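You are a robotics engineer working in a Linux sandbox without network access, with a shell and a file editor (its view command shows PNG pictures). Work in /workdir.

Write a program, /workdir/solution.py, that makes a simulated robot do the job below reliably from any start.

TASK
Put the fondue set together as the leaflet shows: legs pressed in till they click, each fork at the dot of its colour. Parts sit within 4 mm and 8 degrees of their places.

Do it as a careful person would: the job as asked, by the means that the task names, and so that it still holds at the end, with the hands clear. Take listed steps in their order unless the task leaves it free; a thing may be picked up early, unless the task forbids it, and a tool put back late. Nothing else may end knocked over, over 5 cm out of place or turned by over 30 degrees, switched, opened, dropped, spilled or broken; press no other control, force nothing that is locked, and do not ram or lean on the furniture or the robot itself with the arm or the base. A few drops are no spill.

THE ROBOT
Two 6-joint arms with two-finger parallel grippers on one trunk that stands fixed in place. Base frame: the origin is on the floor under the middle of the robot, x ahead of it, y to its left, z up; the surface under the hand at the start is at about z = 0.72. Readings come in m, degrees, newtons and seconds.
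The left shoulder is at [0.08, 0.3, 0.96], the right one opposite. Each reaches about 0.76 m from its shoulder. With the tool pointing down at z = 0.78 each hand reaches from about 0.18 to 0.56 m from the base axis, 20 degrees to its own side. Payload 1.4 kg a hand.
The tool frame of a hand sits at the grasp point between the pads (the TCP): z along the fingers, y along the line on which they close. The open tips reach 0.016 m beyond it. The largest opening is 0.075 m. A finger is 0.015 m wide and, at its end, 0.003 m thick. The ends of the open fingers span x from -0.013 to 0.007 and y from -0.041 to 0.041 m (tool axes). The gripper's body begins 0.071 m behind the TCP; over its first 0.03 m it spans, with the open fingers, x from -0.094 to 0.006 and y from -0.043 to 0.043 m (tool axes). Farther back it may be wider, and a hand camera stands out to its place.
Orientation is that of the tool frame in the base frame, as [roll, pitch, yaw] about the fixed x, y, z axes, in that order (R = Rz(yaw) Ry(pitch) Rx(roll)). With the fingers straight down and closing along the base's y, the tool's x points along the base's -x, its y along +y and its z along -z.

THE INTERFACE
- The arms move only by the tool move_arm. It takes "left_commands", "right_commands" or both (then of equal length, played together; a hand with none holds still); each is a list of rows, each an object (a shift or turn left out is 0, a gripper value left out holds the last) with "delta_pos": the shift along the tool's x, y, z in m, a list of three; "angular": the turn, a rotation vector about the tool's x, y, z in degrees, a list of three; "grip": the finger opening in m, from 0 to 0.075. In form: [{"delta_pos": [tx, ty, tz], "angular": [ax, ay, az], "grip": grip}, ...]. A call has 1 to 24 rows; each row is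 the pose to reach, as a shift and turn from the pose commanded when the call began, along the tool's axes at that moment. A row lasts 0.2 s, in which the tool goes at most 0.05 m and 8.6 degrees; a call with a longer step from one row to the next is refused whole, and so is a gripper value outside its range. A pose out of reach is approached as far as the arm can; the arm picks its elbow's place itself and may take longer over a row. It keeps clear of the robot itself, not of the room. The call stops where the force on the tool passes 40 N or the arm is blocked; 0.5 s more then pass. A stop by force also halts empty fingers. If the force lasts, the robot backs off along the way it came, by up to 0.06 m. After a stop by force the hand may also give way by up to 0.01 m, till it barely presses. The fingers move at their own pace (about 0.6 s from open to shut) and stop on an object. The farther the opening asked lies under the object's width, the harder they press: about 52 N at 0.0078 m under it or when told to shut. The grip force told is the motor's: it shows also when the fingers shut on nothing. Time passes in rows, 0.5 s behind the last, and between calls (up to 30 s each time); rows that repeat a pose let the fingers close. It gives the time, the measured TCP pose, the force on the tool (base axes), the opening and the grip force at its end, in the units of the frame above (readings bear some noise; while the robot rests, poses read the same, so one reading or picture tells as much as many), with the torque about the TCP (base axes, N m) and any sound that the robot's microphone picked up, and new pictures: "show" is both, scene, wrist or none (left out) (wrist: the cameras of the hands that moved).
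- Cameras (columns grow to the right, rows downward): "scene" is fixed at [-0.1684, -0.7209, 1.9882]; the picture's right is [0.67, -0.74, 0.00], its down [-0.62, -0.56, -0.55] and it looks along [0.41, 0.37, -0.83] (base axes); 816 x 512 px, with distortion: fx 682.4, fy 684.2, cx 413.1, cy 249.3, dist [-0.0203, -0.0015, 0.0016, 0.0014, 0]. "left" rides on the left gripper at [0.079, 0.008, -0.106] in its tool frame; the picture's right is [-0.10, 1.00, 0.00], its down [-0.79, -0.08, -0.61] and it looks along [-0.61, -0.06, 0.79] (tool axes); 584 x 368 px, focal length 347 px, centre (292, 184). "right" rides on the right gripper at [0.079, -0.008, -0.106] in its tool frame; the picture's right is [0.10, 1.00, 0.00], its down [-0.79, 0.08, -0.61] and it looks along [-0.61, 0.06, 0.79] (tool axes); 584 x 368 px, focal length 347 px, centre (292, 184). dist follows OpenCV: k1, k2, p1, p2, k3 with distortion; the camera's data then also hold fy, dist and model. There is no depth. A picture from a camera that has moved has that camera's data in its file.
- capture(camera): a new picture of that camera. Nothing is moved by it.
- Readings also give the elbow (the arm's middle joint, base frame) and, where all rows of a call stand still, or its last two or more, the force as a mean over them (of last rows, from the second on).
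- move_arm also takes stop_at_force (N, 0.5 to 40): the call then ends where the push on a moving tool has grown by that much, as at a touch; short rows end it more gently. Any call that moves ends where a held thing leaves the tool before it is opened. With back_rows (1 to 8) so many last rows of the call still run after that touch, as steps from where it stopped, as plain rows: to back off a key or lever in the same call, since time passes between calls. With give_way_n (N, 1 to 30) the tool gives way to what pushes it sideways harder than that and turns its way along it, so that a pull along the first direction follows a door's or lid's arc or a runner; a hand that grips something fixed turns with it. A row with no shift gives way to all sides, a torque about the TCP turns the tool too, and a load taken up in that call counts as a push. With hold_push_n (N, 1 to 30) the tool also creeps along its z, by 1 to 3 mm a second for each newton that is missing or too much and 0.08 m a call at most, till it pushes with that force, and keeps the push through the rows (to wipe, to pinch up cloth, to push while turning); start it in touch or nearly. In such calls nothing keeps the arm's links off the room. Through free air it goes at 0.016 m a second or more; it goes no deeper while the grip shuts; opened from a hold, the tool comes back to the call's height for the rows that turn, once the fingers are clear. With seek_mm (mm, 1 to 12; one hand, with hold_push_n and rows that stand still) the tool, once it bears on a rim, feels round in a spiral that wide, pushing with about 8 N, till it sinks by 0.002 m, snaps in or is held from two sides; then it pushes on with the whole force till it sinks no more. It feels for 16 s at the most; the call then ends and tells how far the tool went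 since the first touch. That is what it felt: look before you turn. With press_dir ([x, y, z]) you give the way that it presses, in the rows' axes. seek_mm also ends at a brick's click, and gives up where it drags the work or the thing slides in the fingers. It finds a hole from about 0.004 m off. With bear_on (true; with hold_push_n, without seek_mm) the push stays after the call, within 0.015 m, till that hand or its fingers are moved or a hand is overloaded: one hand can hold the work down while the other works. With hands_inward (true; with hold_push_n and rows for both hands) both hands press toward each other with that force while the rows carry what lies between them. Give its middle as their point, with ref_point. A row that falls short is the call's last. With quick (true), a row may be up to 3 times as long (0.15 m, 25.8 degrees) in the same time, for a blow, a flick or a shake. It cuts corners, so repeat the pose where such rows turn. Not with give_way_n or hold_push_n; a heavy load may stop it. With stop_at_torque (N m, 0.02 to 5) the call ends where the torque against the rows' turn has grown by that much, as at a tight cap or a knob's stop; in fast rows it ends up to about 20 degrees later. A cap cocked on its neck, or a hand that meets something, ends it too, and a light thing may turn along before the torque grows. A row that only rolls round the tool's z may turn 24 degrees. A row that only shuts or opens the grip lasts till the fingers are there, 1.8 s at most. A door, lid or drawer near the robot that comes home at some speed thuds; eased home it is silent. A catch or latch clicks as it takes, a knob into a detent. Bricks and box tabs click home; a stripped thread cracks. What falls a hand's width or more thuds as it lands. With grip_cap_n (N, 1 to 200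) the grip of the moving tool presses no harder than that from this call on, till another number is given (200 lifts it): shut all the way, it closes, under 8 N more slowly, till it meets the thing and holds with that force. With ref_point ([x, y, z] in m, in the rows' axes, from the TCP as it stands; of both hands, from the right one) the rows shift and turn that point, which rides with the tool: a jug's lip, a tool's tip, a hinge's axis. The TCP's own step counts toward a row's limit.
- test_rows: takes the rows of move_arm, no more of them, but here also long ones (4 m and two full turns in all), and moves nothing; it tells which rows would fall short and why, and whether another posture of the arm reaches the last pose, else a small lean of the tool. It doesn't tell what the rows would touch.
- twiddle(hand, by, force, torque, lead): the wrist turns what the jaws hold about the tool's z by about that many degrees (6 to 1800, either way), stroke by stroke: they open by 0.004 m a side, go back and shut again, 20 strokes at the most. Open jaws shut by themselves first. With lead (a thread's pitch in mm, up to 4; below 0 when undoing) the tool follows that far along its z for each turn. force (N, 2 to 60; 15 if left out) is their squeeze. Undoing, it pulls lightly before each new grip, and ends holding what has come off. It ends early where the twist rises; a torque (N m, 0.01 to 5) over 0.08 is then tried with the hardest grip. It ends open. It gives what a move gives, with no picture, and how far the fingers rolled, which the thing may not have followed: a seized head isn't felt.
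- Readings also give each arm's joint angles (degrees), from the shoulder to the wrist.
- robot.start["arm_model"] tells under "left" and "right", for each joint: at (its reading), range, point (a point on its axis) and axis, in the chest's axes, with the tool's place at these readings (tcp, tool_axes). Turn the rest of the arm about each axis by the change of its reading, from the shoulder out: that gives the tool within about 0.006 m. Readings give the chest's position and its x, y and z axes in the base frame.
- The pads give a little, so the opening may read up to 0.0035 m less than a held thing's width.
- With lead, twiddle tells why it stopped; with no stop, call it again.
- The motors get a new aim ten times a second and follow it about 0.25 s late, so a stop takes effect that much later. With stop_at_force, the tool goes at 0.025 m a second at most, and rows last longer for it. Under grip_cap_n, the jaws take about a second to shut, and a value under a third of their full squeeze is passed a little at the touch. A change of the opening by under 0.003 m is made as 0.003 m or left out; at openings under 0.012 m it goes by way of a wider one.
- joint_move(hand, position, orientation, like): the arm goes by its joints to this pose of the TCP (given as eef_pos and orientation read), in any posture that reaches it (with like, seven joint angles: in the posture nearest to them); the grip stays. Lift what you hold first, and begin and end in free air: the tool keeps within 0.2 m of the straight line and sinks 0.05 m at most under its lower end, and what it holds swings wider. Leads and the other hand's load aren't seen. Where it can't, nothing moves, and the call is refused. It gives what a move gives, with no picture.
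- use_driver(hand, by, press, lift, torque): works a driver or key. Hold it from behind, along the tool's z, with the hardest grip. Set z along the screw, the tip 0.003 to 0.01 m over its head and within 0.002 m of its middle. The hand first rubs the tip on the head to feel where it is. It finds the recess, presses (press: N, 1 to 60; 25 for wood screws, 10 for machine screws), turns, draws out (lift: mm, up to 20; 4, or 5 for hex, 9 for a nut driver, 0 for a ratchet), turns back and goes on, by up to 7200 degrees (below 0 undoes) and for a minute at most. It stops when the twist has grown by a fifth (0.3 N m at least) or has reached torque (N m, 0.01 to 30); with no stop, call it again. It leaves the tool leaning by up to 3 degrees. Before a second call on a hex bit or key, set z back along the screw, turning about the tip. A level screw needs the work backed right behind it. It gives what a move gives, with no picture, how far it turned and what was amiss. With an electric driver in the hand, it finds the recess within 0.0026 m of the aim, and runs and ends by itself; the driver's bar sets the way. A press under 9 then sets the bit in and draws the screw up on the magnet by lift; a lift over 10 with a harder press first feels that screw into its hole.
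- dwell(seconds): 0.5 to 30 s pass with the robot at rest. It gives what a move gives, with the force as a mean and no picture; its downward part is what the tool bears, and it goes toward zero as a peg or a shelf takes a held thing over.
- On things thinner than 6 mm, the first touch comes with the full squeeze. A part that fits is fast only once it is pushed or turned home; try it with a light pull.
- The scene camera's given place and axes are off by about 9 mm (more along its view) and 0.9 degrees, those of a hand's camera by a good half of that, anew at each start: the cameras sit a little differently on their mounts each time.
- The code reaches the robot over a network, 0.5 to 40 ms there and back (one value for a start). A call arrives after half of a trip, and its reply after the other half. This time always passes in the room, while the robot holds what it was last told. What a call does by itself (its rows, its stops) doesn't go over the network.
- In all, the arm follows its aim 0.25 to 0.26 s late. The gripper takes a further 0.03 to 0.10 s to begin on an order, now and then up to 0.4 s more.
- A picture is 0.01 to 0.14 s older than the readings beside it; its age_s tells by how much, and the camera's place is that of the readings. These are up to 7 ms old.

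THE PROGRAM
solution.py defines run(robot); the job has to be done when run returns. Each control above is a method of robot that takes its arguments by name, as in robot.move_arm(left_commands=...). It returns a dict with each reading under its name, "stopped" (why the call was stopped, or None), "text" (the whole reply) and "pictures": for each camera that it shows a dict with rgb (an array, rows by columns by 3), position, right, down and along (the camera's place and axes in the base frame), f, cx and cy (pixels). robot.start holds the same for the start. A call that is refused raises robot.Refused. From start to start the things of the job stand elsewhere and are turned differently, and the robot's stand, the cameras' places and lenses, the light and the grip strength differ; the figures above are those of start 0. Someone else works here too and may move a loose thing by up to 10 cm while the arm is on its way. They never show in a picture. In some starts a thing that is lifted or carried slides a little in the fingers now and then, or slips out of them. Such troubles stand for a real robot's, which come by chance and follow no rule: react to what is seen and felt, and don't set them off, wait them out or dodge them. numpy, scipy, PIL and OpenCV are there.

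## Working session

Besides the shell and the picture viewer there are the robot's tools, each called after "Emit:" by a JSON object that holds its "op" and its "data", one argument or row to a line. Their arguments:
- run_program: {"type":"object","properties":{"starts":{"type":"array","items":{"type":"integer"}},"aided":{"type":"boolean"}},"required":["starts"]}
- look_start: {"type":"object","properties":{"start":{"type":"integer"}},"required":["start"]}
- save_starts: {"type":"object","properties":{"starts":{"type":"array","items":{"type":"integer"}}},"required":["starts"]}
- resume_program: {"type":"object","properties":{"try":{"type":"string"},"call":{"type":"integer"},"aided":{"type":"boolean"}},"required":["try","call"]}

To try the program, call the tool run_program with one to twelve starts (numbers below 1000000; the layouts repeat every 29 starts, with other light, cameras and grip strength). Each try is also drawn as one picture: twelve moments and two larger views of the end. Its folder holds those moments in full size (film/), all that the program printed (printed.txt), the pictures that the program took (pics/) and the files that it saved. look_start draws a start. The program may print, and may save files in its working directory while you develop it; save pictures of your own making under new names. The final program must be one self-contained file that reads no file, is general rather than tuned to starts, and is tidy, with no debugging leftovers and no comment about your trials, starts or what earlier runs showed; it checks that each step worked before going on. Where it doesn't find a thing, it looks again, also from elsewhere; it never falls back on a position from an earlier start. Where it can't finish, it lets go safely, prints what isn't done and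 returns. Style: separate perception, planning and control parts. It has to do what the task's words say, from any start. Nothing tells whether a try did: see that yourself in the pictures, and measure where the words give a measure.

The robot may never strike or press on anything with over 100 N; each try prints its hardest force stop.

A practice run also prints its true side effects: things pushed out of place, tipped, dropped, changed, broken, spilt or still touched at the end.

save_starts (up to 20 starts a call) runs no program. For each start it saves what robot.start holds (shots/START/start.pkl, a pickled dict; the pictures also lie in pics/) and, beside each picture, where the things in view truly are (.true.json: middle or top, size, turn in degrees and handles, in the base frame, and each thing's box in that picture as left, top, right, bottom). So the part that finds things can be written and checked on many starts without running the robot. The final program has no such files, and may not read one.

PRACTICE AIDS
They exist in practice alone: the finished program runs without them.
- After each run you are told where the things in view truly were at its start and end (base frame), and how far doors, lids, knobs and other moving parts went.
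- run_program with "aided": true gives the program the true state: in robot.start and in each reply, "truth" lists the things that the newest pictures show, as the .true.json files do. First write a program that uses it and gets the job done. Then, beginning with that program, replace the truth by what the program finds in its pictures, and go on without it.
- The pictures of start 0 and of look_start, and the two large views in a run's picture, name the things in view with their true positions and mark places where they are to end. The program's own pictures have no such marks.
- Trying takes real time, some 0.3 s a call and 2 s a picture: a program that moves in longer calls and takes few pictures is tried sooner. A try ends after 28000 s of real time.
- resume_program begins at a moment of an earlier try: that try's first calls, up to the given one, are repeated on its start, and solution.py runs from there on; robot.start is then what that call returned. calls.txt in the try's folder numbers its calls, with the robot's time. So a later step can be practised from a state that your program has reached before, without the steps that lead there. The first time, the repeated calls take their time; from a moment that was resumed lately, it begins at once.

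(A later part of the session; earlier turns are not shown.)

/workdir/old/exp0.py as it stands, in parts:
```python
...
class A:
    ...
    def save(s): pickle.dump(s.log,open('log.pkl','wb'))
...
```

Emit:
{"op": "run_program", "data": {
  "starts": [117,135,140,144,118]
}}

```text
start 117: the program ran to its end; ended at 1871 s after 1383 calls; force stops 0; side effects: none; picture: runs/030_start117/film.png
truly, at the start (base frame, m): fondue base middle [0.385, -0.16, 0.799], turned -90.0 degrees; fondue burner middle [0.592, -0.231, 0.739], turned -11.0 degrees; fuel tin middle [0.187, -0.345, 0.743], turned 132.0 degrees; burner cover middle [0.59, -0.393, 0.738], turned 180.0 degrees; flame snuffer middle [0.371, -0.639, 0.733], turned -152.0 degrees; pot ring middle [0.292, -0.475, 0.736], turned -90.0 degrees; fondue pot middle [0.372, 0.233, 0.767], turned 67.0 degrees; splash guard middle [0.47, -0.48, 0.741], turned -90.0 degrees; sauce cup middle [0.234, 0.063, 0.746], turned 31.0 degrees; sauce cup middle [0.358, 0.085, 0.746], turned 2.0 degrees; sauce cup middle [0.709, 0.285, 0.737], turned 9.0 degrees; sauce cup middle [0.701, 0.131, 0.737], turned 99.0 degrees; red fondue fork middle [0.363, -0.587, 0.835], turned -90.0 degrees; orange fondue fork middle [0.255, -0.587, 0.835], turned -90.0 degrees; yellow fondue fork middle [0.435, -0.587, 0.835], turned -90.0 degrees; green fondue fork middle [0.291, -0.587, 0.835], turned -90.0 degrees
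truly, at the end (base frame, m): fondue base middle [0.386, -0.16, 0.799], turned -90.0 degrees; fondue burner middle [0.369, -0.16, 0.762], turned -14.0 degrees; burner cover middle [0.367, -0.161, 0.782], turned -132.0 degrees; pot ring middle [0.381, -0.16, 0.839], turned -90.0 degrees; fondue pot middle [0.33, -0.142, 0.876], turned -115.0 degrees; splash guard middle [0.369, -0.159, 0.92], turned -28.0 degrees; sauce cup middle [0.364, -0.047, 0.764], turned 86.0 degrees; sauce cup middle [0.281, -0.275, 0.764], turned -66.0 degrees; sauce cup middle [0.282, -0.048, 0.764], turned 63.0 degrees; red fondue fork middle [0.509, -0.07, 0.853], turned 30.0 degrees; orange fondue fork middle [0.51, -0.107, 0.853], turned -30.0 degrees; yellow fondue fork middle [0.508, -0.143, 0.853], turned -70.0 degrees; green fondue fork middle [0.51, -0.178, 0.853], turned -50.0 degrees; blue fondue fork middle [0.508, -0.214, 0.853], turned 131.0 degrees; white fondue fork middle [0.51, -0.25, 0.853], turned -36.0 degrees; stand leg middle [0.334, -0.219, 0.796], turned -129.0 degrees
Trying again: the snuffer is not where it was.
Trying again: the right arm stopped on its way: out of reach.
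Trying again: the fork does not go into its place.
Trying again: the fork is not where it was.
The fondue set is put together.

start 135: the program ran to its end; ended at 1738 s after 1219 calls; force stops 0; side effects: none; picture: runs/030_start135/film.png
truly, at the start (base frame, m): fondue base middle [0.475, -0.1, 0.799], turned -90.0 degrees; fondue burner middle [0.714, -0.087, 0.735], turned 90.0 degrees; fuel tin middle [0.436, -0.587, 0.738], turned 25.0 degrees; burner cover middle [0.509, -0.3, 0.742], turned -90.0 degrees; flame snuffer middle [0.419, -0.3, 0.742], turned -90.0 degrees; pot ring middle [0.344, -0.414, 0.736], turned 174.0 degrees; fondue pot middle [0.419, 0.265, 0.767], turned 90.0 degrees; splash guard middle [0.558, -0.421, 0.741], turned -90.0 degrees; sauce cup middle [0.315, 0.102, 0.746], turned -69.0 degrees; sauce cup middle [0.469, 0.099, 0.746], turned 92.0 degrees; sauce cup middle [0.561, 0.1, 0.746], turned 41.0 degrees; sauce cup middle [0.677, 0.068, 0.742], turned 161.0 degrees; red fondue fork middle [0.451, -0.527, 0.835], turned -90.0 degrees; orange fondue fork middle [0.343, -0.527, 0.835], turned -90.0 degrees; yellow fondue fork middle [0.523, -0.527, 0.835], turned -90.0 degrees; green fondue fork middle [0.379, -0.527, 0.835], turned -90.0 degrees
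truly, at the end (base frame, m): fondue base middle [0.466, -0.103, 0.799], turned -92.0 degrees; fondue burner middle [0.447, -0.102, 0.762], turned 100.0 degrees; burner cover middle [0.446, -0.101, 0.782], turned -68.0 degrees; pot ring middle [0.442, -0.113, 0.839], turned 149.0 degrees; fondue pot middle [0.412, -0.083, 0.876], turned -120.0 degrees; splash guard middle [0.447, -0.106, 0.92], turned -51.0 degrees; sauce cup middle [0.444, -0.215, 0.764], turned -102.0 degrees; sauce cup middle [0.357, -0.213, 0.764], turned 70.0 degrees; sauce cup middle [0.45, 0.009, 0.764], turned 10.0 degrees; sauce cup middle [0.364, 0.012, 0.764], turned 140.0 degrees; red fondue fork middle [0.592, -0.017, 0.853], turned 18.0 degrees; orange fondue fork middle [0.591, -0.051, 0.853], turned -23.0 degrees; yellow fondue fork middle [0.59, -0.088, 0.853], turned 9.0 degrees; green fondue fork middle [0.589, -0.124, 0.853], turned -31.0 degrees; blue fondue fork middle [0.588, -0.161, 0.853], turned -38.0 degrees; white fondue fork middle [0.587, -0.197, 0.853], turned -50.0 degrees
The fondue set is put together.

start 140: the program ran to its end; ended at 1235 s after 780 calls; force stops 0; side effects: none; picture: runs/030_start140/film.png
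truly, at the start (base frame, m): fondue base middle [0.485, -0.06, 0.799], turned -90.0 degrees; fondue burner middle [0.688, -0.282, 0.74], turned 10.0 degrees; fuel tin middle [0.293, -0.2, 0.744], turned -2.0 degrees; burner cover middle [0.52, -0.26, 0.742], turned -90.0 degrees; flame snuffer middle [0.43, -0.26, 0.742], turned -90.0 degrees; pot ring middle [0.392, -0.375, 0.736], turned -90.0 degrees; fondue pot middle [0.388, 0.307, 0.767], turned 101.0 degrees; splash guard middle [0.57, -0.38, 0.741], turned -90.0 degrees; sauce cup middle [0.318, 0.14, 0.746], turned 141.0 degrees; sauce cup middle [0.401, 0.155, 0.746], turned 165.0 degrees; sauce cup middle [0.738, 0.013, 0.737], turned 40.0 degrees; sauce cup middle [0.654, 0.135, 0.746], turned -157.0 degrees; red fondue fork middle [0.463, -0.487, 0.835], turned -90.0 degrees; orange fondue fork middle [0.355, -0.487, 0.835], turned -90.0 degrees; yellow fondue fork middle [0.535, -0.487, 0.835], turned -90.0 degrees; green fondue fork middle [0.391, -0.487, 0.835], turned -90.0 degrees
truly, at the end (base frame, m): fondue base middle [0.474, -0.061, 0.799], turned -90.0 degrees; fondue burner middle [0.456, -0.06, 0.762], turned 42.0 degrees; burner cover middle [0.456, -0.062, 0.782], turned -48.0 degrees; flame snuffer middle [0.455, -0.063, 0.803], turned -69.0 degrees; pot ring middle [0.393, -0.375, 0.736], turned -90.0 degrees; fondue pot middle [0.389, 0.307, 0.767], turned 101.0 degrees; splash guard middle [0.57, -0.38, 0.741], turned -90.0 degrees; sauce cup middle [0.456, -0.174, 0.764], turned 125.0 degrees; sauce cup middle [0.453, 0.051, 0.764], turned 155.0 degrees; sauce cup middle [0.368, 0.051, 0.764], turned 94.0 degrees; red fondue fork middle [0.597, 0.03, 0.853], turned 28.0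 degrees; orange fondue fork middle [0.597, -0.006, 0.853], turned 20.0 degrees; yellow fondue fork middle [0.535, -0.487, 0.835], turned -90.0 degrees; green fondue fork middle [0.391, -0.487, 0.835], turned -90.0 degrees; blue fondue fork middle [0.499, -0.487, 0.835], turned -90.0 degrees; white fondue fork middle [0.427, -0.487, 0.835], turned -90.0 degrees
Trying again: the fork is not where it was.
Trying again: the fork is nowhere to be seen.
Trying again: there is no way to take the fork.
Trying again: there is no way to take the fork.
Trying again: there is no way to take the fork.
Giving up: there is no way to take the fork.
Not in place: 4 x fork, 1 x ring, 1 x pot, 1 x guard.

start 144: the program ran to its end; ended at 1751 s after 974 calls; force stops 0; side effects: none; picture: runs/030_start144/film.png
truly, at the start (base frame, m): fondue base middle [0.485, -0.06, 0.799], turned -90.0 degrees; fondue burner middle [0.682, -0.214, 0.74], turned -25.0 degrees; fuel tin middle [0.318, -0.255, 0.747], turned 156.0 degrees; burner cover middle [0.52, -0.26, 0.742], turned -90.0 degrees; flame snuffer middle [0.393, -0.262, 0.742], turned -58.0 degrees; pot ring middle [0.36, -0.399, 0.736], turned 179.0 degrees; fondue pot middle [0.346, 0.329, 0.767], turned 0.0 degrees; splash guard middle [0.57, -0.38, 0.741], turned -90.0 degrees; sauce cup middle [0.5, 0.291, 0.746], turned -32.0 degrees; sauce cup middle [0.48, 0.167, 0.746], turned 133.0 degrees; sauce cup middle [0.679, -0.087, 0.743], turned -15.0 degrees; sauce cup middle [0.66, 0.212, 0.746], turned -5.0 degrees; red fondue fork middle [0.463, -0.487, 0.835], turned -90.0 degrees; orange fondue fork middle [0.355, -0.487, 0.835], turned -90.0 degrees; yellow fondue fork middle [0.535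, -0.487, 0.835], turned -90.0 degrees; green fondue fork middle [0.391, -0.487, 0.835], turned -90.0 degrees
truly, at the end (base frame, m): fondue base middle [0.476, -0.045, 0.799], turned -87.0 degrees; fondue burner middle [0.458, -0.045, 0.762], turned 12.0 degrees; burner cover middle [0.459, -0.045, 0.782], turned -56.0 degrees; flame snuffer middle [0.46, -0.044, 0.803], turned -37.0 degrees; pot ring middle [0.36, -0.399, 0.736], turned 179.0 degrees; fondue pot middle [0.347, 0.329, 0.767], turned 0.0 degrees; splash guard middle [0.57, -0.38, 0.741], turned -90.0 degrees; sauce cup middle [0.365, 0.062, 0.764], turned -64.0 degrees; sauce cup middle [0.45, 0.066, 0.764], turned 126.0 degrees; sauce cup middle [0.464, -0.158, 0.764], turned -21.0 degrees; sauce cup middle [0.378, -0.165, 0.764], turned -56.0 degrees; red fondue fork middle [0.593, 0.053, 0.853], turned 32.0 degrees; orange fondue fork middle [0.596, 0.017, 0.853], turned 42.0 degrees; yellow fondue fork middle [0.535, -0.487, 0.835], turned -90.0 degrees; green fondue fork middle [0.391, -0.487, 0.835], turned -90.0 degrees; blue fondue fork middle [0.499, -0.487, 0.835], turned -90.0 degrees
Trying again: the fork is not where it was.
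Trying again: the right arm stopped on its way: stopped in row 5 (right hand): the arm was blocked (forearm on something outside); the commanded pose is now the measured one.
Trying again: the right arm stopped on its way: stopped in row 5 (right hand): the arm was blocked (forearm on something outside); the commanded pose is now the measured one.
Trying again: the right arm stopped on its way: stopped in row 5 (right hand): the arm was blocked (forearm on something outside); the commanded pose is now the measured one.
Trying again: the right arm stopped on its way: stopped in row 6 (right hand): the arm was blocked (forearm on something outside); the commanded pose is now the measured one.
Trying again: the right arm stopped on its way: stopped in row 6 (right hand): the arm was blocked (forearm on something outside); the commanded pose is now the measured one.
Trying again: the right arm stopped on its way: stopped in row 6 (right hand): the arm was blocked (forearm on something outside); the commanded pose is now the measured one.
Giving up: the right arm stopped on its way: stopped in row 6 (right hand): the arm was blocked (forearm on something outside); the commanded pose is now the measured one.
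Not in place: 4 x fork, 1 x ring, 1 x pot, 1 x guard.

start 118: the program ran to its end; ended at 1977 s after 1358 calls; force stops 0; side effects: none; picture: runs/030_start118/film.png
truly, at the start (base frame, m): fondue base middle [0.43, -0.106, 0.799], turned -89.0 degrees; fondue burner middle [0.625, -0.116, 0.741], turned -64.0 degrees; fuel tin middle [0.276, -0.304, 0.747], turned 138.0 degrees; burner cover middle [0.467, -0.306, 0.742], turned -89.0 degrees; flame snuffer middle [0.361, -0.297, 0.742], turned 100.0 degrees; pot ring middle [0.341, -0.422, 0.736], turned -89.0 degrees; fondue pot middle [0.34, 0.299, 0.767], turned 144.0 degrees; splash guard middle [0.518, -0.426, 0.741], turned -89.0 degrees; sauce cup middle [0.308, 0.09, 0.746], turned 85.0 degrees; sauce cup middle [0.409, 0.097, 0.746], turned -89.0 degrees; sauce cup middle [0.658, 0.084, 0.737], turned 120.0 degrees; sauce cup middle [0.697, 0.272, 0.737], turned -136.0 degrees; red fondue fork middle [0.412, -0.534, 0.835], turned -89.0 degrees; orange fondue fork middle [0.304, -0.535, 0.835], turned -89.0 degrees; yellow fondue fork middle [0.484, -0.533, 0.835], turned -89.0 degrees; green fondue fork middle [0.34, -0.534, 0.835], turned -89.0 degrees
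truly, at the end (base frame, m): fondue base middle [0.415, -0.13, 0.799], turned -74.0 degrees; fondue burner middle [0.397, -0.136, 0.762], turned -18.0 degrees; burner cover middle [0.397, -0.136, 0.782], turned -53.0 degrees; pot ring middle [0.409, -0.132, 0.839], turned -73.0 degrees; fondue pot middle [0.355, -0.128, 0.876], turned -99.0 degrees; splash guard middle [0.395, -0.133, 0.92], turned -32.0 degrees; sauce cup middle [0.364, -0.029, 0.764], turned -95.0 degrees; sauce cup middle [0.346, -0.269, 0.764], turned 81.0 degrees; sauce cup middle [0.283, -0.051, 0.764], turned 171.0 degrees; red fondue fork middle [0.506, -0.009, 0.853], turned 151.0 degrees; orange fondue fork middle [0.516, -0.043, 0.853], turned -25.0 degrees; yellow fondue fork middle [0.527, -0.078, 0.853], turned 15.0 degrees; green fondue fork middle [0.537, -0.112, 0.853], turned 88.0 degrees; blue fondue fork middle [0.549, -0.148, 0.853], turned -34.0 degrees; white fondue fork middle [0.558, -0.182, 0.853], turned -23.0 degrees; stand leg middle [0.348, -0.089, 0.796], turned -134.0 degrees
Trying again: the fork cannot be put in as it sits in the fingers.
Trying again: the fork does not go into its place.
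Trying again: the fork is not where it was.
Trying again: there is no way to take the fork.
Trying again: the fork is not where it was.
The fondue set is put together.
```

```bash
cd /workdir; ./lg 030_start140 '==== |Trouble|MET|FOUND|DOUBT|inspect fork|gap|BASE' 170 | tail -32; echo; ./lg 030_start144 '==== |Trouble|MET|FOUND|DOUBT|inspect fork|gap|BASE' 170 | tail -32
```

```text
[524] measure 2 0.68 slid [0.4,1.3,-0.7] [-2.0,-0.6,0.5]
[527] measure 2 0.68 slid [-0.0,0.1,-0.1] [-0.2,-0.2,0.1]
[531] measure 2 0.62 slid [0.3,-0.0,-0.3] [0.3,-0.0,0.0]
[543] ==== fork right 1.15 from [469.1,-492.9,850.5] lean 55.00 grip [-4.5,0.0,46.5] open 33.60
[546] inspect fork 0.78 moved [-4.8,-0.4,2.0] tilt 0.75
[546] ==== fork right 1.44 from [464.3,-493.3,852.5] lean 55.74 grip [-4.5,0.0,46.5] open 24.60
[549] inspect fork 0.80 moved [-0.6,0.4,0.0] tilt 0.96
[552] inspect fork 0.60 moved [0.5,-1.4,-0.6] tilt 0.23
[555] gap 12.90 13.60 55.00 [3.5,0.7,0.4]
[568] measure 3 0.71 slid [2.0,-0.1,-1.4] [0.0,-0.2,-0.1]
[578] measure 3 0.73 slid [0.1,-0.2,-0.2] [0.1,0.3,-0.1]
[589] measure 3 0.65 slid [-0.4,-0.2,0.6] [0.5,-1.0,-0.6]
[597] measure 2 0.60 slid [1.4,0.0,-2.0] [-0.3,2.6,0.4]
[604] ==== fork right 0.94 from [360.8,-494.7,850.5] lean 50.00 grip [-5.0,0.0,47.2] open 33.60
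[608] inspect fork 0.63 moved [-5.0,-0.5,-0.0] tilt 0.44
[608] ==== fork right 1.44 from [355.8,-495.2,850.5] lean 54.59 grip [-4.5,0.0,61.5] open 24.60
[611] inspect fork 0.65 moved [0.7,3.2,-0.2] tilt 1.11
[615] inspect fork 0.78 moved [-0.2,-0.2,0.5] tilt 1.49
[617] gap 12.90 13.60 54.30 [-1.5,-0.1,1.4]
[630] measure 3 0.71 slid [-1.2,0.9,0.9] [-0.5,-1.5,0.6]
[640] measure 3 0.80 slid [0.3,-0.1,-0.4] [0.0,0.1,-0.1]
[651] measure 3 0.75 slid [-0.2,-0.3,0.3] [0.2,-0.3,-0.3]
[659] measure 2 0.66 slid [3.3,-0.1,-3.7] [-0.0,3.2,-0.1]
[666] ==== fork right 0.22 from [324.7,-495.3,850.5] lean 50.00 grip [-5.0,0.0,47.2] open 33.60
[671] inspect fork 0.10 moved [0.6,-1.5,0.7] tilt 0.42
[671] Trouble the fork is not where it was
[733] Trouble the fork is nowhere to be seen
[776] FOUND fork 0.60 [621.5,-31.5,735.4] 91.08
[776] Trouble there is no way to take the fork
[777] Trouble there is no way to take the fork
[778] Trouble there is no way to take the fork
[779] Trouble there is no way to take the fork

[526] inspect fork 0.58 moved [-0.6,0.3,-1.4] tilt 0.65
[528] gap 12.90 13.60 55.30 [-2.4,0.2,0.3]
[541] measure 3 0.52 slid [1.8,-0.4,-1.2] [0.2,0.0,-0.2]
[550] measure 3 0.65 slid [-2.3,0.4,1.2] [-0.3,0.5,0.4]
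[561] measure 3 0.70 slid [0.1,0.2,0.0] [0.2,0.4,-0.1]
[570] measure 2 0.73 slid [1.1,-0.5,-2.1] [-0.1,2.3,-0.0]
[577] ==== fork right 0.91 from [357.6,-492.9,850.5] lean 50.00 grip [-5.0,0.0,47.2] open 33.60
[581] inspect fork 0.61 moved [-3.0,-3.6,-0.5] tilt 0.41
[581] ==== fork right 1.25 from [354.6,-496.5,850.0] lean 49.81 grip [-5.0,0.0,47.2] open 24.60
[584] inspect fork 0.65 moved [-0.7,2.7,-0.1] tilt 0.83
[587] inspect fork 0.63 moved [-0.4,-0.7,1.1] tilt 0.27
[589] gap 12.90 13.60 55.20 [0.3,1.2,2.0]
[602] measure 3 0.55 slid [5.5,-0.1,-3.3] [-0.2,-0.1,0.2]
[610] measure 3 0.58 slid [0.6,-0.0,0.5] [-0.0,0.5,0.0]
[621] measure 3 0.71 slid [-4.3,0.4,2.8] [0.3,-0.3,-0.4]
[629] measure 2 0.74 slid [1.4,-0.2,-3.6] [-0.3,1.6,0.6]
[636] ==== fork right 0.23 from [321.5,-493.4,850.5] lean 50.00 grip [-5.0,0.0,47.2] open 33.60
[642] inspect fork 0.18 moved [-1.0,0.6,0.4] tilt 0.11
[642] Trouble the fork is not where it was
[684] Trouble the right arm stopped on its way: stopped in row 5 (right hand): the arm was blocked (forearm on something outside); the commanded pose is now the measured 
[691] BASE moved [1.4,-0.7,0.0] -0.11 at [476.6,-44.9,729.0] 3.15
[732] Trouble the right arm stopped on its way: stopped in row 5 (right hand): the arm was blocked (forearm on something outside); the commanded pose is now the measured 
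[739] BASE moved [-0.1,0.1,0.0] 0.03 at [476.5,-44.8,729.0] 3.18
[780] Trouble the right arm stopped on its way: stopped in row 5 (right hand): the arm was blocked (forearm on something outside); the commanded pose is now the measured 
[787] BASE moved [-0.4,0.3,0.0] 0.09 at [476.1,-44.5,729.0] 3.27
[828] Trouble the right arm stopped on its way: stopped in row 6 (right hand): the arm was blocked (forearm on something outside); the commanded pose is now the measured 
[835] BASE moved [0.3,-0.4,0.0] -0.10 at [476.5,-44.9,729.0] 3.17
[876] Trouble the right arm stopped on its way: stopped in row 6 (right hand): the arm was blocked (forearm on something outside); the commanded pose is now the measured 
[884] BASE moved [-0.3,0.1,0.0] 0.04 at [476.1,-44.8,729.0] 3.21
[925] Trouble the right arm stopped on its way: stopped in row 6 (right hand): the arm was blocked (forearm on something outside); the commanded pose is now the measured 
[932] BASE moved [0.2,-0.1,0.0] -0.03 at [476.3,-44.9,729.0] 3.18
[973] Trouble the right arm stopped on its way: stopped in row 6 (right hand): the arm was blocked (forearm on something outside); the commanded pose is now the measured 
```

```bash
cd /workdir && cat src/e_perception.py
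```

```text
from c_models import *
from d_edges import *

# =============================================================================
# Perception: finding the camera's seat, the base and the parts
# =============================================================================

LIKELY, SURE = 0.5, 0.6      # shares of a body's edges that have to show


def find_mount(side, picture, gap):
    """Where a hand's camera truly sits, from the outline of the fingers in its picture."""
    view, hand = View(picture, np.eye(4)), Body(finger_outline(gap), inverse(CAMERA_MOUNT[side]))
    expected, shifts = hand.pose, lattice(0.013, (0.0012, 0.001, 0.0012), hand.pose[:3, :3])
    hand.pose = shifted(hand.pose, shifts[Trace(view, hand).scan(shifts).argmax()])
    fit([(view, hand)], {hand: (expected, spread(5, 0.35))}, reaches=(2, 1.5, 1, 1))
    return inverse(hand.pose)


def support(views, body, others=()):
    """The share of a body's edges that the views show, in their weakest direction, and the edges' length."""
    found, length = np.array([Trace(view, body, others).support() for view in views]).transpose(1, 0, 2)
    mean = found.sum() / (length.sum() + 1e-9)
    weakest = ((found + 5 * mean) / (length + 5)).min(1)
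    weights = np.sqrt(length.sum(1))
    return float(weakest @ weights / (weights.sum() + 1e-9)), float(length.sum() / 3)


def orient(view, bodies, reach, others=()):
    """Finds the camera's pose, within a reach, from bodies that stand still. Returns its covariance, or None."""
    expected, others = view.pose, [*bodies, *others]
    bodies = [body for body in bodies if view.inside(view.project(body.skin[::5])[0]).any()]
    step, swing = (0.002, round(reach / 0.014) * 2) if reach > 0.01 else (0.001, 0)
    rolls, shifts = range(-swing, swing + 1, 2), lattice((reach, reach, min(reach, 0.012)), (step, step, 3 * step), expected[:3, :3])
    best = -np.inf, expected
    for roll in rolls:
        view.pose = expected @ pose(rot_z(roll))
        traces = [trace for trace in (Trace(view.shrunk(2), body, others) for body in bodies) if len(trace) > 10]
        if traces:
            scores = sum(trace.scan(shifts) for trace in traces) * (1 - 0.15 * (norm(shifts, axis=1) / shifts.max()) ** 2)
            best = max(best, (scores.max(), shifted(view.pose, -shifts[scores.argmax()])), key=lambda b: b[0])
    view.pose = best[1]
    covariance = fit([(view, body) for body in bodies], {view: (expected, spread(reach / 3 / MM, reach / 0.01))},
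                     others, (5, 4, 3, 2, 1.5, 1) if reach > 0.01 else (3, 2, 1.5, 1))
    shares, lengths = np.reshape([support([view], body, others) for body in bodies], (-1, 2)).T
    if lengths.sum() > 60 and shares @ lengths > 0.45 * lengths.sum():
        return covariance[view]
    view.pose = expected
    return None


def track(views, part, others, reach, angle, poses=()):
    """Fits a part that lies at its last pose, or else within a reach of it or of one of some others.

    Returns the share of its edges that show; None if the views could hardly show any.
    """
    expected, best = part.pose, (-1.0, None)
    if sum(Trace(view, part, others).project()[2].sum() for view in views) < 20:
        return None
    step = np.maximum(np.divide(reach, 7), MM)
    coarse = [view.shrunk(int(np.clip(1.4 * step.max() * view.f / norm(view.place - part.middle), 1, 4))) for view in views]
    scanned, near, wide = likeliest(coarse, part, [expected, *poses], lattice(reach, step), others), (3, 2, 1.5, 1), (6, 4, 3, 2, 1.5, 1)
    for start, reaches, doubt in ((expected, near, 0), (scanned, near, 0.05), (expected, wide, 0.08), (scanned, wide, 0.08)):
        if reaches is near or best[0] < SURE:
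            part.pose = start
            fit([(view, part) for view in views], {part: (start, spread(0.4 * np.divide(reach, MM), angle))}, others, reaches)
            best = max(best, (support(views, part, others)[0] - doubt, part.pose), key=lambda b: b[0])
    part.pose = best[1]
    if len(part.kind.turns) == len(ROUND):
        part.pose = pose(align(expected[:3, 2], part.pose[:3, 2]) @ expected[:3, :3], part.place)
    return best[0]


def guesses(views, shape, centre, reach, yaws, count):
    """The likeliest places of a large upright body near a point, from shrunk views."""
    small, shifts, found = [view.shrunk(3) for view in views], lattice((0.04, 0.04, 0), 0.005), []
    for tile, yaw in product(lattice((*reach, 0), 0.08), yaws):
        body = Body(shape, pose(rot_z(yaw), centre + tile))
        traces = [trace for trace in (Trace(view, body) for view in small) if len(trace) > 20]
        if traces:
            scores = sum(trace.scan(shifts, 200) for trace in traces)
            found.append((scores.max(), shifted(body.pose, shifts[scores.argmax()])))
    best = []
    for _, T in sorted(found, key=lambda f: -f[0]):
        if len(best) < count and all(distance > 0.03 or angle > 12 for distance, angle in (apart(T, B) for B in best)):
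            best.append(T)
    return best


def find_base(view):
    """The base, as one picture of a camera that is not yet calibrated shows it, or None."""
    expected, best = view.pose, (0, None)
    for T in guesses([view], BASE, np.array([0.43, -0.06, MAT]), (0.09, 0.17), range(0, 360, 6), 5):
        base = Body(BASE, T, "base")
        if orient(view, [base], 0.04) is not None:
            share, length = support([view], base)
            T = expected @ inverse(view.pose) @ T
            if share > 0.62 and length > 250 and share * length > best[0]:
                best = share * length, Body(BASE, pose(rot_z(yaw_of(T)), (*T[:2, 3], MAT)), "base")
        view.pose = expected
    return best[1]


def table_tint(views, base):
    """The tint of the bare table round the base."""
    points = lattice((0.25, 0.42, 0), 0.012) + (0.52, base.place[1], MAT)
    tints = np.vstack([view.shrunk(2).tints(points[view.sees(points, [base])]) for view in views])
    return np.median(tints[tints[:, 2] > np.median(tints[:, 2]) - 0.7], axis=0)


def colours(tints):
    """Which of these tints count as each colour."""
    warm, green, light = tints.T
    return {"blue": warm < -0.8, "grey": (warm > -0.8) & (warm < -0.27), "black": light < -0.8,
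            "green": (green > 0.07 + 0.25 * np.maximum(warm, 0)) & (warm < 0.65),
            "brass": (warm > 0.35) & (green > 0.12), "orange": (warm > 0.2) & (green < 0.01)}


def has_its_colours(views, part, others):
    inner = part.middle + 0.93 * (part.skin - part.middle)
    tints = np.vstack([view.tints(inner[view.sees(inner, others)]) for view in views])
    found = colours(tints)
    return len(tints) > 20 and all(found[name].mean() >= share for name, share in part.kind.colours.items())


def best_views(views, body, others, count):
    """The views that show the most of a body, the nearer ones counting more."""
    points = body.skin[::max(1, len(body.shape.skin) // 25)]
    worth = np.array([view.sees(points, others).mean() ** 2 / norm(view.place - body.middle) for view in views])
    return [views[k] for k in np.argsort(-worth)[:count] if worth[k] > 0.15 * worth.max()]


def fit_loosely(views, body, prior, others):
    """Fits a body to views whose poses are each a little off. Returns its support, and the views as moved."""
    views = [copy(view) for view in views]
    fit([(view, body) for view in views],
        {body: (body.pose, prior), **{view: (view.pose, spread(1.5, 0.25)) for view in views}}, others)
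    share, length = support(views, body, others)
    return share * min(1.0, length / 60), views


def likeliest(views, body, poses, shifts, others):
    """The best of these poses of a body, each after the best of the shifts."""
    best = -np.inf, body.pose
    for T in poses:
        traces = [trace for trace in (Trace(view, body.at(T), others) for view in views) if len(trace) > 5]
        if traces:
            scores = sum(trace.scan(shifts, 60) for trace in traces) / np.sqrt(sum(t.project()[2].sum() for t in traces) + 20)
            if scores.max() > best[0]:
                best = scores.max(), shifted(T, shifts[scores.argmax()])
    return best[1]


def find_fixture(views, others, shape, T, reach, swing):
    """The pose of a large upright body that stands within this reach and swing of a pose, or None."""
    body, best = Body(shape, T), (0.4, None)
    views = best_views(views, body, others, 8)
    for body.pose in guesses(views, shape, body.place, reach, yaw_of(T) + np.arange(-swing, swing + 1, 3), 3):
        share = fit_loosely(best_views(views, body, others, 6), body, spread(5, (0.3, 0.3, 3)), others)[0]
        best = max(best, (share, pose(rot_z(yaw_of(body.pose)), (*body.place[:2], T[2, 3]))), key=lambda b: b[0])
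    return best[1]


def find_fixtures(views, scene):
    """Adds to the scene the rack with its forks, the holders with their legs and the leaflet, if the views show them."""
    rack = find_fixture(views, scene.things(), FULL_RACK, pose(p=(0.39, -0.54, MAT)), (0.09, 0.09), 9)
    holders = None if rack is None else find_fixture(views, scene.things(), FULL_HOLDERS, rack @ pose(p=HOLDERS_AT), (0, 0), 3)
    if holders is not None:
        scene.rack = Body(RACK_SHAPE, rack, "rack")
        scene.holders = [Body(HOLDER, holders @ T, "holder") for T in HOLDERS_IN_ROW]
        scene.parts += [Part(KINDS["fork"], rack @ T) for T in FORKS_IN_RACK]
        scene.parts += [Part(KINDS["leg"], holder.pose) for holder in scene.holders]
        leaflet = find_fixture(views, scene.things(), LEAFLET, rack @ pose(p=(0.32, 0.16, TABLE - MAT)), (0.09, 0.09), 18)
        scene.leaflet = None if leaflet is None else Body(LEAFLET, leaflet, "leaflet")


class ColourMap:
    """For each cell of the table, the share of the views that see each colour at a height above it."""

    CELL = 0.005

    def __init__(self, views, scene, height):
        xs, ys = np.arange(0.13, 0.86, self.CELL), np.arange(-0.74, 0.46, self.CELL)
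        self.cells = np.stack(np.meshgrid(xs, ys, [0.0], indexing="ij"), -1)[:, :, 0]
        points = self.cells.reshape(-1, 3)
        points[:, 2] = scene.ground(points)
        on_board, points, total = points[:, 2] > MAT + MM, points + UP * height, np.zeros(len(points))
        free = TABLE_TOP.distance(apply(inverse(scene.rack.pose), points)) < 0.008
        if scene.leaflet:
            free &= LEAFLET.distance(apply(inverse(scene.leaflet.pose), points)) > 0.01
        shares = {name: np.zeros(len(points)) for name in colours(np.zeros((0, 3)))}
        for view in views:
            seen = free & view.sees(points, scene.things())
            weight = (0.3 / norm(points[seen] - view.place, axis=1)) ** 2
            total[seen] += weight
            for name, found in colours(view.shrunk(2).tints(points[seen])).items():
                shares[name][seen] += weight * found
        shares["orange"][on_board] = 0
        self.shares = {name: (share / (total + 0.1)).reshape(len(xs), -1) for name, share in shares.items()}
        self.known = (total / (total + 0.1)).reshape(len(xs), -1)

    def spots(self, kind, attitudes):
        """Places where a patch of a kind's size and colours stands out, the clearest first."""
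        share = sum(self.shares[name] for name in kind.colours)
        half = int(kind.shape.radius / self.CELL) + 4
        under = lattice((half * self.CELL, half * self.CELL, 0), self.CELL) - UP * 0.3
        scores = np.zeros_like(share)
        for R in attitudes:
            back = inverse(pose(R, -R @ kind.shape.bounds.mean(0)))
            patch = kind.shape.hides(apply(back, UP * 50), apply(back, under)).reshape(2 * half + 1, -1).astype(np.float32)
            around = cv2.dilate(patch, np.ones((7, 7))) - cv2.dilate(patch, np.ones((3, 3)))
            inside, outside, known = (cv2.filter2D(image, -1, mask / mask.sum())
                                      for image, mask in ((share, patch), (share, around), (self.known, around)))
            scores = np.maximum(scores, inside - outside / (known + 0.02))
        peaks = (scores >= cv2.dilate(scores, np.ones((half | 1, half | 1)))) & (scores > 0.09)
        return self.cells[peaks][np.argsort(-scores[peaks])]


def attitudes(kind, fallen):
    """Groups of the ways in which a part may stand, or lie once it has fallen over."""
    turns = list(rot_z([0] if len(kind.turns) == len(ROUND) else np.arange(0, 360 / len(kind.turns), 10)))
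    if not fallen:
        tilts = (14, 27) if len(turns) == 1 else (12,)
        return [turns, [turn(heading(yaw) * tilt) @ R for tilt in tilts for yaw in range(0, 360, 60) for R in turns]]
    on_side, upside_down = [rot_z(yaw) @ rot_y(90) for yaw in range(0, 360, 15)], [R @ rot_y(180) for R in turns]
    return [on_side] if kind.is_rod else [upside_down] if kind.shape.radius > 0.06 else [on_side, upside_down]


def recognise(views, scene, kind, poses, reach, grounded=True):
    """The support for a part of this kind within a reach of one of these poses, and that part."""
    part, others = Part(kind, poses[0]), scene.things()
    chosen = best_views(views, part, others, 5)
    if not chosen:
        return 0.0, part
    part.pose = likeliest([view.shrunk(2) for view in chosen[:4]], part, poses,
                          lattice((reach, reach, 0.005), (0.003, 0.003, 0.005)), others)
    share, moved = fit_loosely(chosen, part, spread(5, 12), others)
    if kind.name == "pot" and share > 0.4:
        part.pose = likeliest([view.shrunk(2) for view in best_views(views, part, others, 10)], Body(HANDLE, part.pose),
                              part.pose @ pose(rot_z(np.arange(0, 360, 4))), lattice(0, 1), others)
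        share, moved = fit_loosely(chosen, part, spread(5, 12), others)
    hover = (part.skin[:, 2] - scene.ground(part.skin)).min() * grounded
    clash = min(body.shape.distance(apply(inverse(body.pose), part.skin)).min() for body in others)
    if share < LIKELY or abs(hover) > 0.012 or clash < -0.006 or not has_its_colours(moved, part, others):
        return 0.0, part
    sight = unit(np.mean([unit(part.middle - view.place) for view in chosen], axis=0))
    part.pose = shifted(part.pose, sight * hover / max(-sight[2], 0.5))
    return share, part


def recognise_at(views, scene, kind, spots, fallen, reach=None):
    """The best supported part of this kind that stands, or has fallen over, at one of these spots."""
    best = 0.0, None
    for ways, spot in product(attitudes(kind, fallen), spots):
        if best[0] < SURE:
            poses = [kind.resting(R, spot) for R in ways]
            best = max(best, recognise(views, scene, kind, poses, reach or 0.013 + 0.17 * kind.shape.radius), key=lambda b: b[0])
    return best


def candidates(views, scene, kind, colour_map, fallen, wanted):
    """The supports and the parts of one kind that the views show where the map has its colours, the surest first."""
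    spots = [spot for spot in colour_map.spots(kind, attitudes(kind, fallen)[0])
             if all(norm((spot - part.middle)[:2]) > 0.02 and
                    part.shape.distance(apply(inverse(part.pose), [spot + UP * 0.012]))[0] > 0.01 for part in scene.parts)]
    found = []
    for spot in spots[:wanted + 7]:
        if sum(share > SURE for share, _ in found) < wanted:
            share, part = recognise_at(views, scene, kind, [spot], fallen)
            if share > LIKELY and all(norm(part.middle - rival.middle) > 0.02 for _, rival in found):
                found.append((share, part))
    return sorted(found, key=lambda f: -f[0])[:wanted]


def find_parts(views, scene):
    """Adds to the scene the missing parts that the views show standing on the table."""
    maps = {}
    for name in ("pot", "guard", "ring", "cover", "tin", "cup", "burner", "snuffer"):
        kind, height = KINDS[name], 0.04 if name == "pot" else 0.012
        if kind in scene.missing():
            maps[height] = maps.get(height) or ColourMap(views, scene, height)
            scene.parts += [part for _, part in candidates(views, scene, kind, maps[height], False, kind.count - len(scene.named(name)))]


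def find_again(views, scene, kind, poses):
    """The support and the pose of a part that has got away: at one of some poses, under the first of them, or anywhere."""
    def findings():
        for T in poses:
            yield recognise(views, scene, kind, [T], 0.012, False)
        colour_map = ColourMap(views, scene, 0.04 if kind.name == "pot" else 0.012)
        spots = np.array(sorted(lattice((0.05, 0.05, 0), 0.05), key=norm)) + Body(kind.shape, poses[0]).middle
        spots[:, 2] = scene.ground(spots)
        for fallen in (True,) if kind.is_rod else (False, True):
            yield from candidates(views, scene, kind, colour_map, fallen, 1)
            yield recognise_at(views, scene, kind, spots, fallen, 0.027)

    best = 0.0, None
    for share, part in findings():
        log('  finding', share, part and part.place / MM, part and tilt_of(part.pose))  # dev
        if share > best[0]:
            best = share, part.pose
        if share > SURE:
            break
    return best


def tint_of(view, points, others):
    """The colour that a view shows at these points, as one tint, or None."""
    seen = view.sees(points, others)
    return np.median(view.tints(points[seen]), axis=0) if seen.sum() >= 4 else None


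def cap_tint(view, fork, others):
    toward = unit(apply(inverse(fork.pose), view.place) * (1, 1, 0))
    points = [rot_z(angle) @ toward * 7 + UP * z for angle in (-30, -10, 10, 30) for z in (70, 73, 76, 79)]
    return tint_of(view, apply(fork.pose, np.array(points) * MM), others)


def dot_tint(view, base, dot, others):
    return tint_of(view, apply(on_base(base, dot, RAIL + 0.5), lattice((0.002, 0.002, 0), MM)), others)


def match_colours(caps, dots):
    """For each dot, the number of the cap that has its colour."""
    caps, dots = (np.subtract(tints, np.mean(tints, axis=0)) * (1, 1.5, 0.6) for tints in (caps, dots))
    return linear_sum_assignment(((dots[:, None] - caps) ** 2).sum(2))[1]
```

```bash
cd /workdir && cat show.py; ls runs/030_start140/shots | tail -12; ls runs/030_start144/shots | tail -14 | head -5; python3 show.py 030_start140 1 671 ; cp v/a.png v/a140.png; python3 show.py 030_start144 1 642; cp v/a.png v/a144.png
```

```text
import os;os.environ['OMP_NUM_THREADS']='1'
import sys;sys.path.insert(0,'/workdir/src')
from j_job import *
from tools import draw,mont
import devhooks,glob
np.set_printoptions(precision=2,suppress=True,linewidth=170)
def pixels(d,v): v.rgb=cv2.imdecode(v.rgb,1)
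def get(d,n):
    d=glob.glob(f'runs/{d}*')[0] if not d.startswith('runs') else d
    f=glob.glob(f'{d}/shots/{int(n):04d}_*.pkl')[0];V,B,O=devhooks.load(f)
    for v in V: pixels(d,v)
    return V,B,O,os.path.basename(f)[:-4]
if __name__=='__main__':
    # show.py RUN zoom n1 n2 ...   (zoom 1 = whole picture)
    d=sys.argv[1];z=int(sys.argv[2]);ims=[];lab=[]
    for n in sys.argv[3:]:
        V,B,O,name=get(d,n)
        for v in V: ims.append(draw(v,B,O,z,(440,368) if z>1 else None));lab.append(name+v.tag[1][0])
    mont(ims,3 if z>1 else 2,'v/a.png',1,lab)
0640_measure.pkl
0651_measure.pkl
0659_measure.pkl
0665_placed.pkl
0671_inspect.pkl
0679_search.pkl
0691_search.pkl
0713_search.pkl
0733_search.pkl
0742_search.pkl
0754_search.pkl
0776_search.pkl
0805_search.pkl
0825_search.pkl
0835_base.pkl
0841_search.pkl
0853_search.pkl
```

```bash
cd /workdir && cat src/d_edges.py
```

```text
from a_geometry import *

# =============================================================================
# Perception: fitting shapes to the edges in pictures
# =============================================================================

EDGE_STRENGTH = 0.045     # relative brightness change per pixel at which an edge counts half
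SLOPE_UNIT = 1 / 8192
DIRECTIONS = 12


class View(Body):
    """One picture, with the camera's pose and the bodies that may block its sight."""

    def __init__(self, picture, T, screens=(), wood=np.zeros(3)):
        super().__init__(None, T, "camera")
        self.rgb = np.ascontiguousarray(picture["rgb"])
        self.f = picture["f"]
        self.centre = np.array([picture["cx"], picture["cy"]]) - 0.5
        self.size = np.array(self.rgb.shape[1::-1])
        self.screens = list(screens)      # (shape, pose in the camera's frame, margin)
        self.wood = wood                  # the tint that the table has for this camera
        self.kept = {}                    # what has been worked out from the picture, shared with copies

    def shrunk(self, factor):
        """This view at a lower resolution, in which a rougher guess still meets the edges."""
        if factor not in self.kept:
            rgb = cv2.resize(self.rgb, None, fx=1 / factor, fy=1 / factor, interpolation=cv2.INTER_AREA)
            cx, cy = (self.centre + 0.5) / factor
            self.kept[factor] = View({"rgb": rgb, "f": self.f / factor, "cx": cx, "cy": cy}, self.pose, self.screens)
        self.kept[factor].pose, self.kept[factor].wood = self.pose, self.wood
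        return self.kept[factor]

    @property
    def slopes(self):
        """Relative gradients along x and y of the brightness and of two colour contrasts."""
        if "slopes" not in self.kept:
            image = cv2.GaussianBlur(self.rgb.astype(np.float32), (0, 0), 0.7)
            level = cv2.GaussianBlur(image, (0, 0), 3) + 14
            mix = np.array([[1 / 3, 1 / 3, 1 / 3], [0.8, 0, -0.8], [-0.75, 1.5, -0.75]], np.float32)
            self.kept["slopes"] = [cv2.transform(cv2.Sobel(image, -1, *order) / (8 * SLOPE_UNIT * level), mix)
                                   .astype(np.int16) for order in ((1, 0), (0, 1))]
        return self.kept["slopes"]

    @property
    def energy(self):
        """One map for each edge direction: high near such an edge, about zero in clutter."""
        if "energy" not in self.kept:
            gx, gy = (slope * np.float32(SLOPE_UNIT) for slope in self.slopes)
            xx, xy, yy = (gx * gx).sum(2), (gx * gy).sum(2), (gy * gy).sum(2)
            total = xx + yy + 1e-12
            strength = total / (total + EDGE_STRENGTH ** 2)
            maps = []
            for angle in np.pi * np.arange(DIRECTIONS) / DIRECTIONS:
                c, s = np.float32(np.cos(angle)), np.float32(np.sin(angle))
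                part = ((c * c * xx + 2 * c * s * xy + s * s * yy) / total) ** 2
                maps.append(cv2.GaussianBlur(part * part * strength, (0, 0), 1.3))
            maps = np.array(maps)
            self.kept["energy"] = np.pad(np.round(120 * (maps - maps.mean(0))).astype(np.int8), ((0, 0), (1, 1), (1, 1)))
        return self.kept["energy"]

    def project(self, points):
        """Pixels and depths of points in the world."""
        p = (np.asarray(points) - self.pose[:3, 3]) @ self.pose[:3, :3]
        depth = np.maximum(p[..., 2], 1e-3)
        return self.centre + self.f * p[..., :2] / depth[..., None], depth

    def inside(self, pixels, border=3):
        return np.all((pixels > border) & (pixels < self.size - 1 - border), axis=-1)

    def sees(self, points, bodies=()):
        """Which world points are in the picture, and hidden neither by a hand nor by the bodies."""
        pixels, depth = self.project(points)
        seen = self.inside(pixels) & (depth > 0.02)
        blockers = [(Body(shape, self.pose @ T), margin) for shape, T, margin in self.screens]
        rays = unit(points - self.place)
        for body, margin in blockers + [(body, -0.3 * MM) for body in bodies]:
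            middle, radius = body.middle - self.place, body.shape.radius + 2 * MM
            near = seen & (rays @ middle > (np.sqrt(middle @ middle - radius ** 2) if norm(middle) > radius else -np.inf))
            if near.any():
                back = inverse(body.pose)
                seen[near] = ~body.shape.hides(apply(back, self.place), apply(back, points[near]), margin)
        return seen

    def tints(self, points):
        """How much redder than blue, greener than purple and brighter than the table these points look."""
        columns, rows = np.clip(np.round(self.project(points)[0]).astype(int), 0, self.size - 1).T
        red, green, blue = np.log(self.rgb[rows, columns].T + 4.0)
        return np.c_[red - blue, green - (red + blue) / 2, (red + green + blue) / 3] - self.wood


def sample(image, pixels):
    return cv2.remap(image, pixels.astype(np.float32), None, cv2.INTER_LINEAR, borderMode=cv2.BORDER_REPLICATE)


class Trace:
    """The edge points of one body that one view should show."""

    def __init__(self, view, body, others=(), keep=None):
        self.view, self.body = view, body
        points, tangents, spacing = body.shape.outline(apply(inverse(body.pose), view.pose[:3, 3]))
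        seen = np.ones(len(points), bool) if keep is None else keep(points)
        seen[seen] = view.sees(apply(body.pose, points[seen]), [body, *(b for b in others if b is not body)])
        self.points, self.tangents, self.spacing = points[seen], tangents[seen], spacing[seen]
        pixels, _, share = self.project()
        cells = np.unique((pixels // 4) @ (1, 1000), return_inverse=True)[1]
        self.spacing = self.spacing / np.maximum(np.bincount(cells, share)[cells] / 1.9, 1)     # edges that coincide count once

    def __len__(self):
        return len(self.points)

    def project(self):
        """Pixels, normals in the picture, and each point's share of the edge (1 for 3 pixels)."""
        world = apply(self.body.pose, self.points)
        pixels = self.view.project(world)[0]
        along = self.view.project(world + self.tangents @ self.body.pose[:3, :3].T * 1e-4)[0] - pixels
        share = np.minimum(norm(along, axis=1) * self.spacing / 3e-4, 1.5)
        along = unit(along)
        return pixels, np.c_[-along[:, 1], along[:, 0]], share * self.view.inside(pixels)

    def match(self, reach):
        """For each point: how far off along its normal an edge lies, and how well that is supported."""
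        pixels, normals, share = self.project()
        stride = 0.5 if reach < 2.5 else 1.0
        steps = np.arange(-np.ceil(2.5 * reach + 1), np.ceil(2.5 * reach + 1) + 0.1, stride)
        line = pixels[:, None] + steps[:, None] * normals[:, None]
        across, change = np.c_[normals[:, 1], -normals[:, 0]][:, None], 0
        gx, gy = self.view.slopes
        for k in (-1.2, 0, 1.2):
            at = line + k * across
            change = change + sample(gx, at) * normals[:, None, :1] + sample(gy, at) * normals[:, None, 1:]
        size = norm(change, axis=2) * (SLOPE_UNIT / 3)
        before, here, after = size[:, :-2], size[:, 1:-1], size[:, 2:]
        bend = np.minimum(before - 2 * here + after, -1e-9)
        offsets = steps[1:-1] + stride * np.clip(0.5 * (before - after) / bend, -1, 1)
        strength = (here > before) * (here >= after) * here ** 2 / (here ** 2 + EDGE_STRENGTH ** 2)
        belief = strength * np.exp(-0.5 * (offsets / reach) ** 2)
        odds = belief ** 2
        offset = (odds * offsets).sum(1) / (odds.sum(1) + 1e-12)
        return offset, belief.max(1), normals, share

    def support(self, reach=1.0):
        """The length of edge that is found and that is expected, across each of six directions."""
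        if not len(self):
            return np.zeros((2, 6))
        _, belief, normals, share = self.match(reach)
        across = share[:, None] * (normals @ heading(np.arange(0, 180, 30.0))[:, :2].T) ** 2
        return np.array([belief @ across, across.sum(0)])

    def scan(self, shifts, most=120):
        """The edge energy that the body would collect after each of these shifts in the world."""
        _, normals, share = self.project()
        pick = slice(None, None, max(1, len(self) // most))
        bins = np.round(np.arctan2(normals[pick, 1], normals[pick, 0]) / np.pi * DIRECTIONS).astype(int) % DIRECTIONS
        view = self.view
        points = ((apply(self.body.pose, self.points[pick]) - view.pose[:3, 3]) @ view.pose[:3, :3]).astype(np.float32)
        x, y, z = (points[:, k] + (shifts @ view.pose[:3, k]).astype(np.float32)[:, None] for k in range(3))
        scale = np.float32(view.f) / np.maximum(z, np.float32(0.01))
        u, v = (np.clip(w * scale + np.float32(c + 1.5), 0, n + 1).astype(np.int32)
                for w, c, n in zip((x, y), view.centre, view.size))
        return view.energy[bins, v, u] @ share[pick].astype(np.float32) * (share.sum() / (120 * share[pick].sum() + 1e-9))

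    def equations(self, reach):
        """Weighted offsets and how they change with a step of the body and of the camera."""
        offset, belief, normals, share = self.match(reach)
        view, world = self.view, apply(self.body.pose, self.points)
        p = (world - view.pose[:3, 3]) @ view.pose[:3, :3]
        local = np.c_[normals, -(normals * p[:, :2]).sum(1) / p[:, 2]] * (view.f / p[:, 2:])
        g = local @ view.pose[:3, :3].T
        weight = np.sqrt(share * belief) / (0.6 + 0.7 * reach)
        of_body = np.c_[g, np.cross(world - self.body.pose[:3, 3], g)]
        of_camera = -np.c_[g, np.cross(world - view.pose[:3, 3], g)]
        return offset * weight, of_body * weight[:, None], of_camera * weight[:, None]


def spread(shift, angle):
    """Weights of a prior that allows this shift (mm) and turn (degrees), each one number or three."""
    return np.diag(1 / np.r_[np.broadcast_to(shift, 3) * MM, np.radians(np.broadcast_to(angle, 3))])


def fit(pairs, priors, others=(), reaches=(4, 2.5, 1.5, 1, 1)):
    """Moves the bodies and cameras that have a prior till the edges of (view, body) pairs match.

    priors maps each of them to (expected pose, weights). Returns each one's covariance.
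    """
    slot = {body: slice(6 * i, 6 * i + 6) for i, body in enumerate(priors)}
    for n, reach in enumerate(reaches):
        if n in (0, len(reaches) // 2):
            traces = [t for t in (Trace(*pair[:2], others, *pair[2:]) for pair in pairs) if len(t)]
        for _ in range(2):
            H, b = np.zeros((6 * len(slot),) * 2), np.zeros(6 * len(slot))
            for body, (expected, weights) in priors.items():
                H[slot[body], slot[body]] += weights.T @ weights
                b[slot[body]] += weights.T @ weights @ step_between(body.pose, expected)
            for trace in traces:
                offset, *slopes = trace.equations(reach)
                parts = [(slot[k], J) for k, J in zip((trace.body, trace.view), slopes) if k in slot]
                for i, J in parts:
                    b[i] += J.T @ offset
                    for j, K in parts:
                        H[i, j] += J.T @ K
            step = np.linalg.solve(H, b)
            for body, i in slot.items():
                body.pose = nudged(body.pose, step[i])
    covariance = np.linalg.inv(H)
    return {body: covariance[i, i] for body, i in slot.items()}
```

```bash
cd /workdir && python3 -c "
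from PIL import Image
a,b=Image.open('v/a140.png'),Image.open('v/a144.png');print(a.size,b.size)
c=Image.new('RGB',(1168,368));c.paste(a.crop((0,0,584,368)),(0,0));c.paste(b.crop((0,0,584,368)),(584,0));c.save('v/a.png')"
```

```text
(1168, 368) (1168, 368)
```

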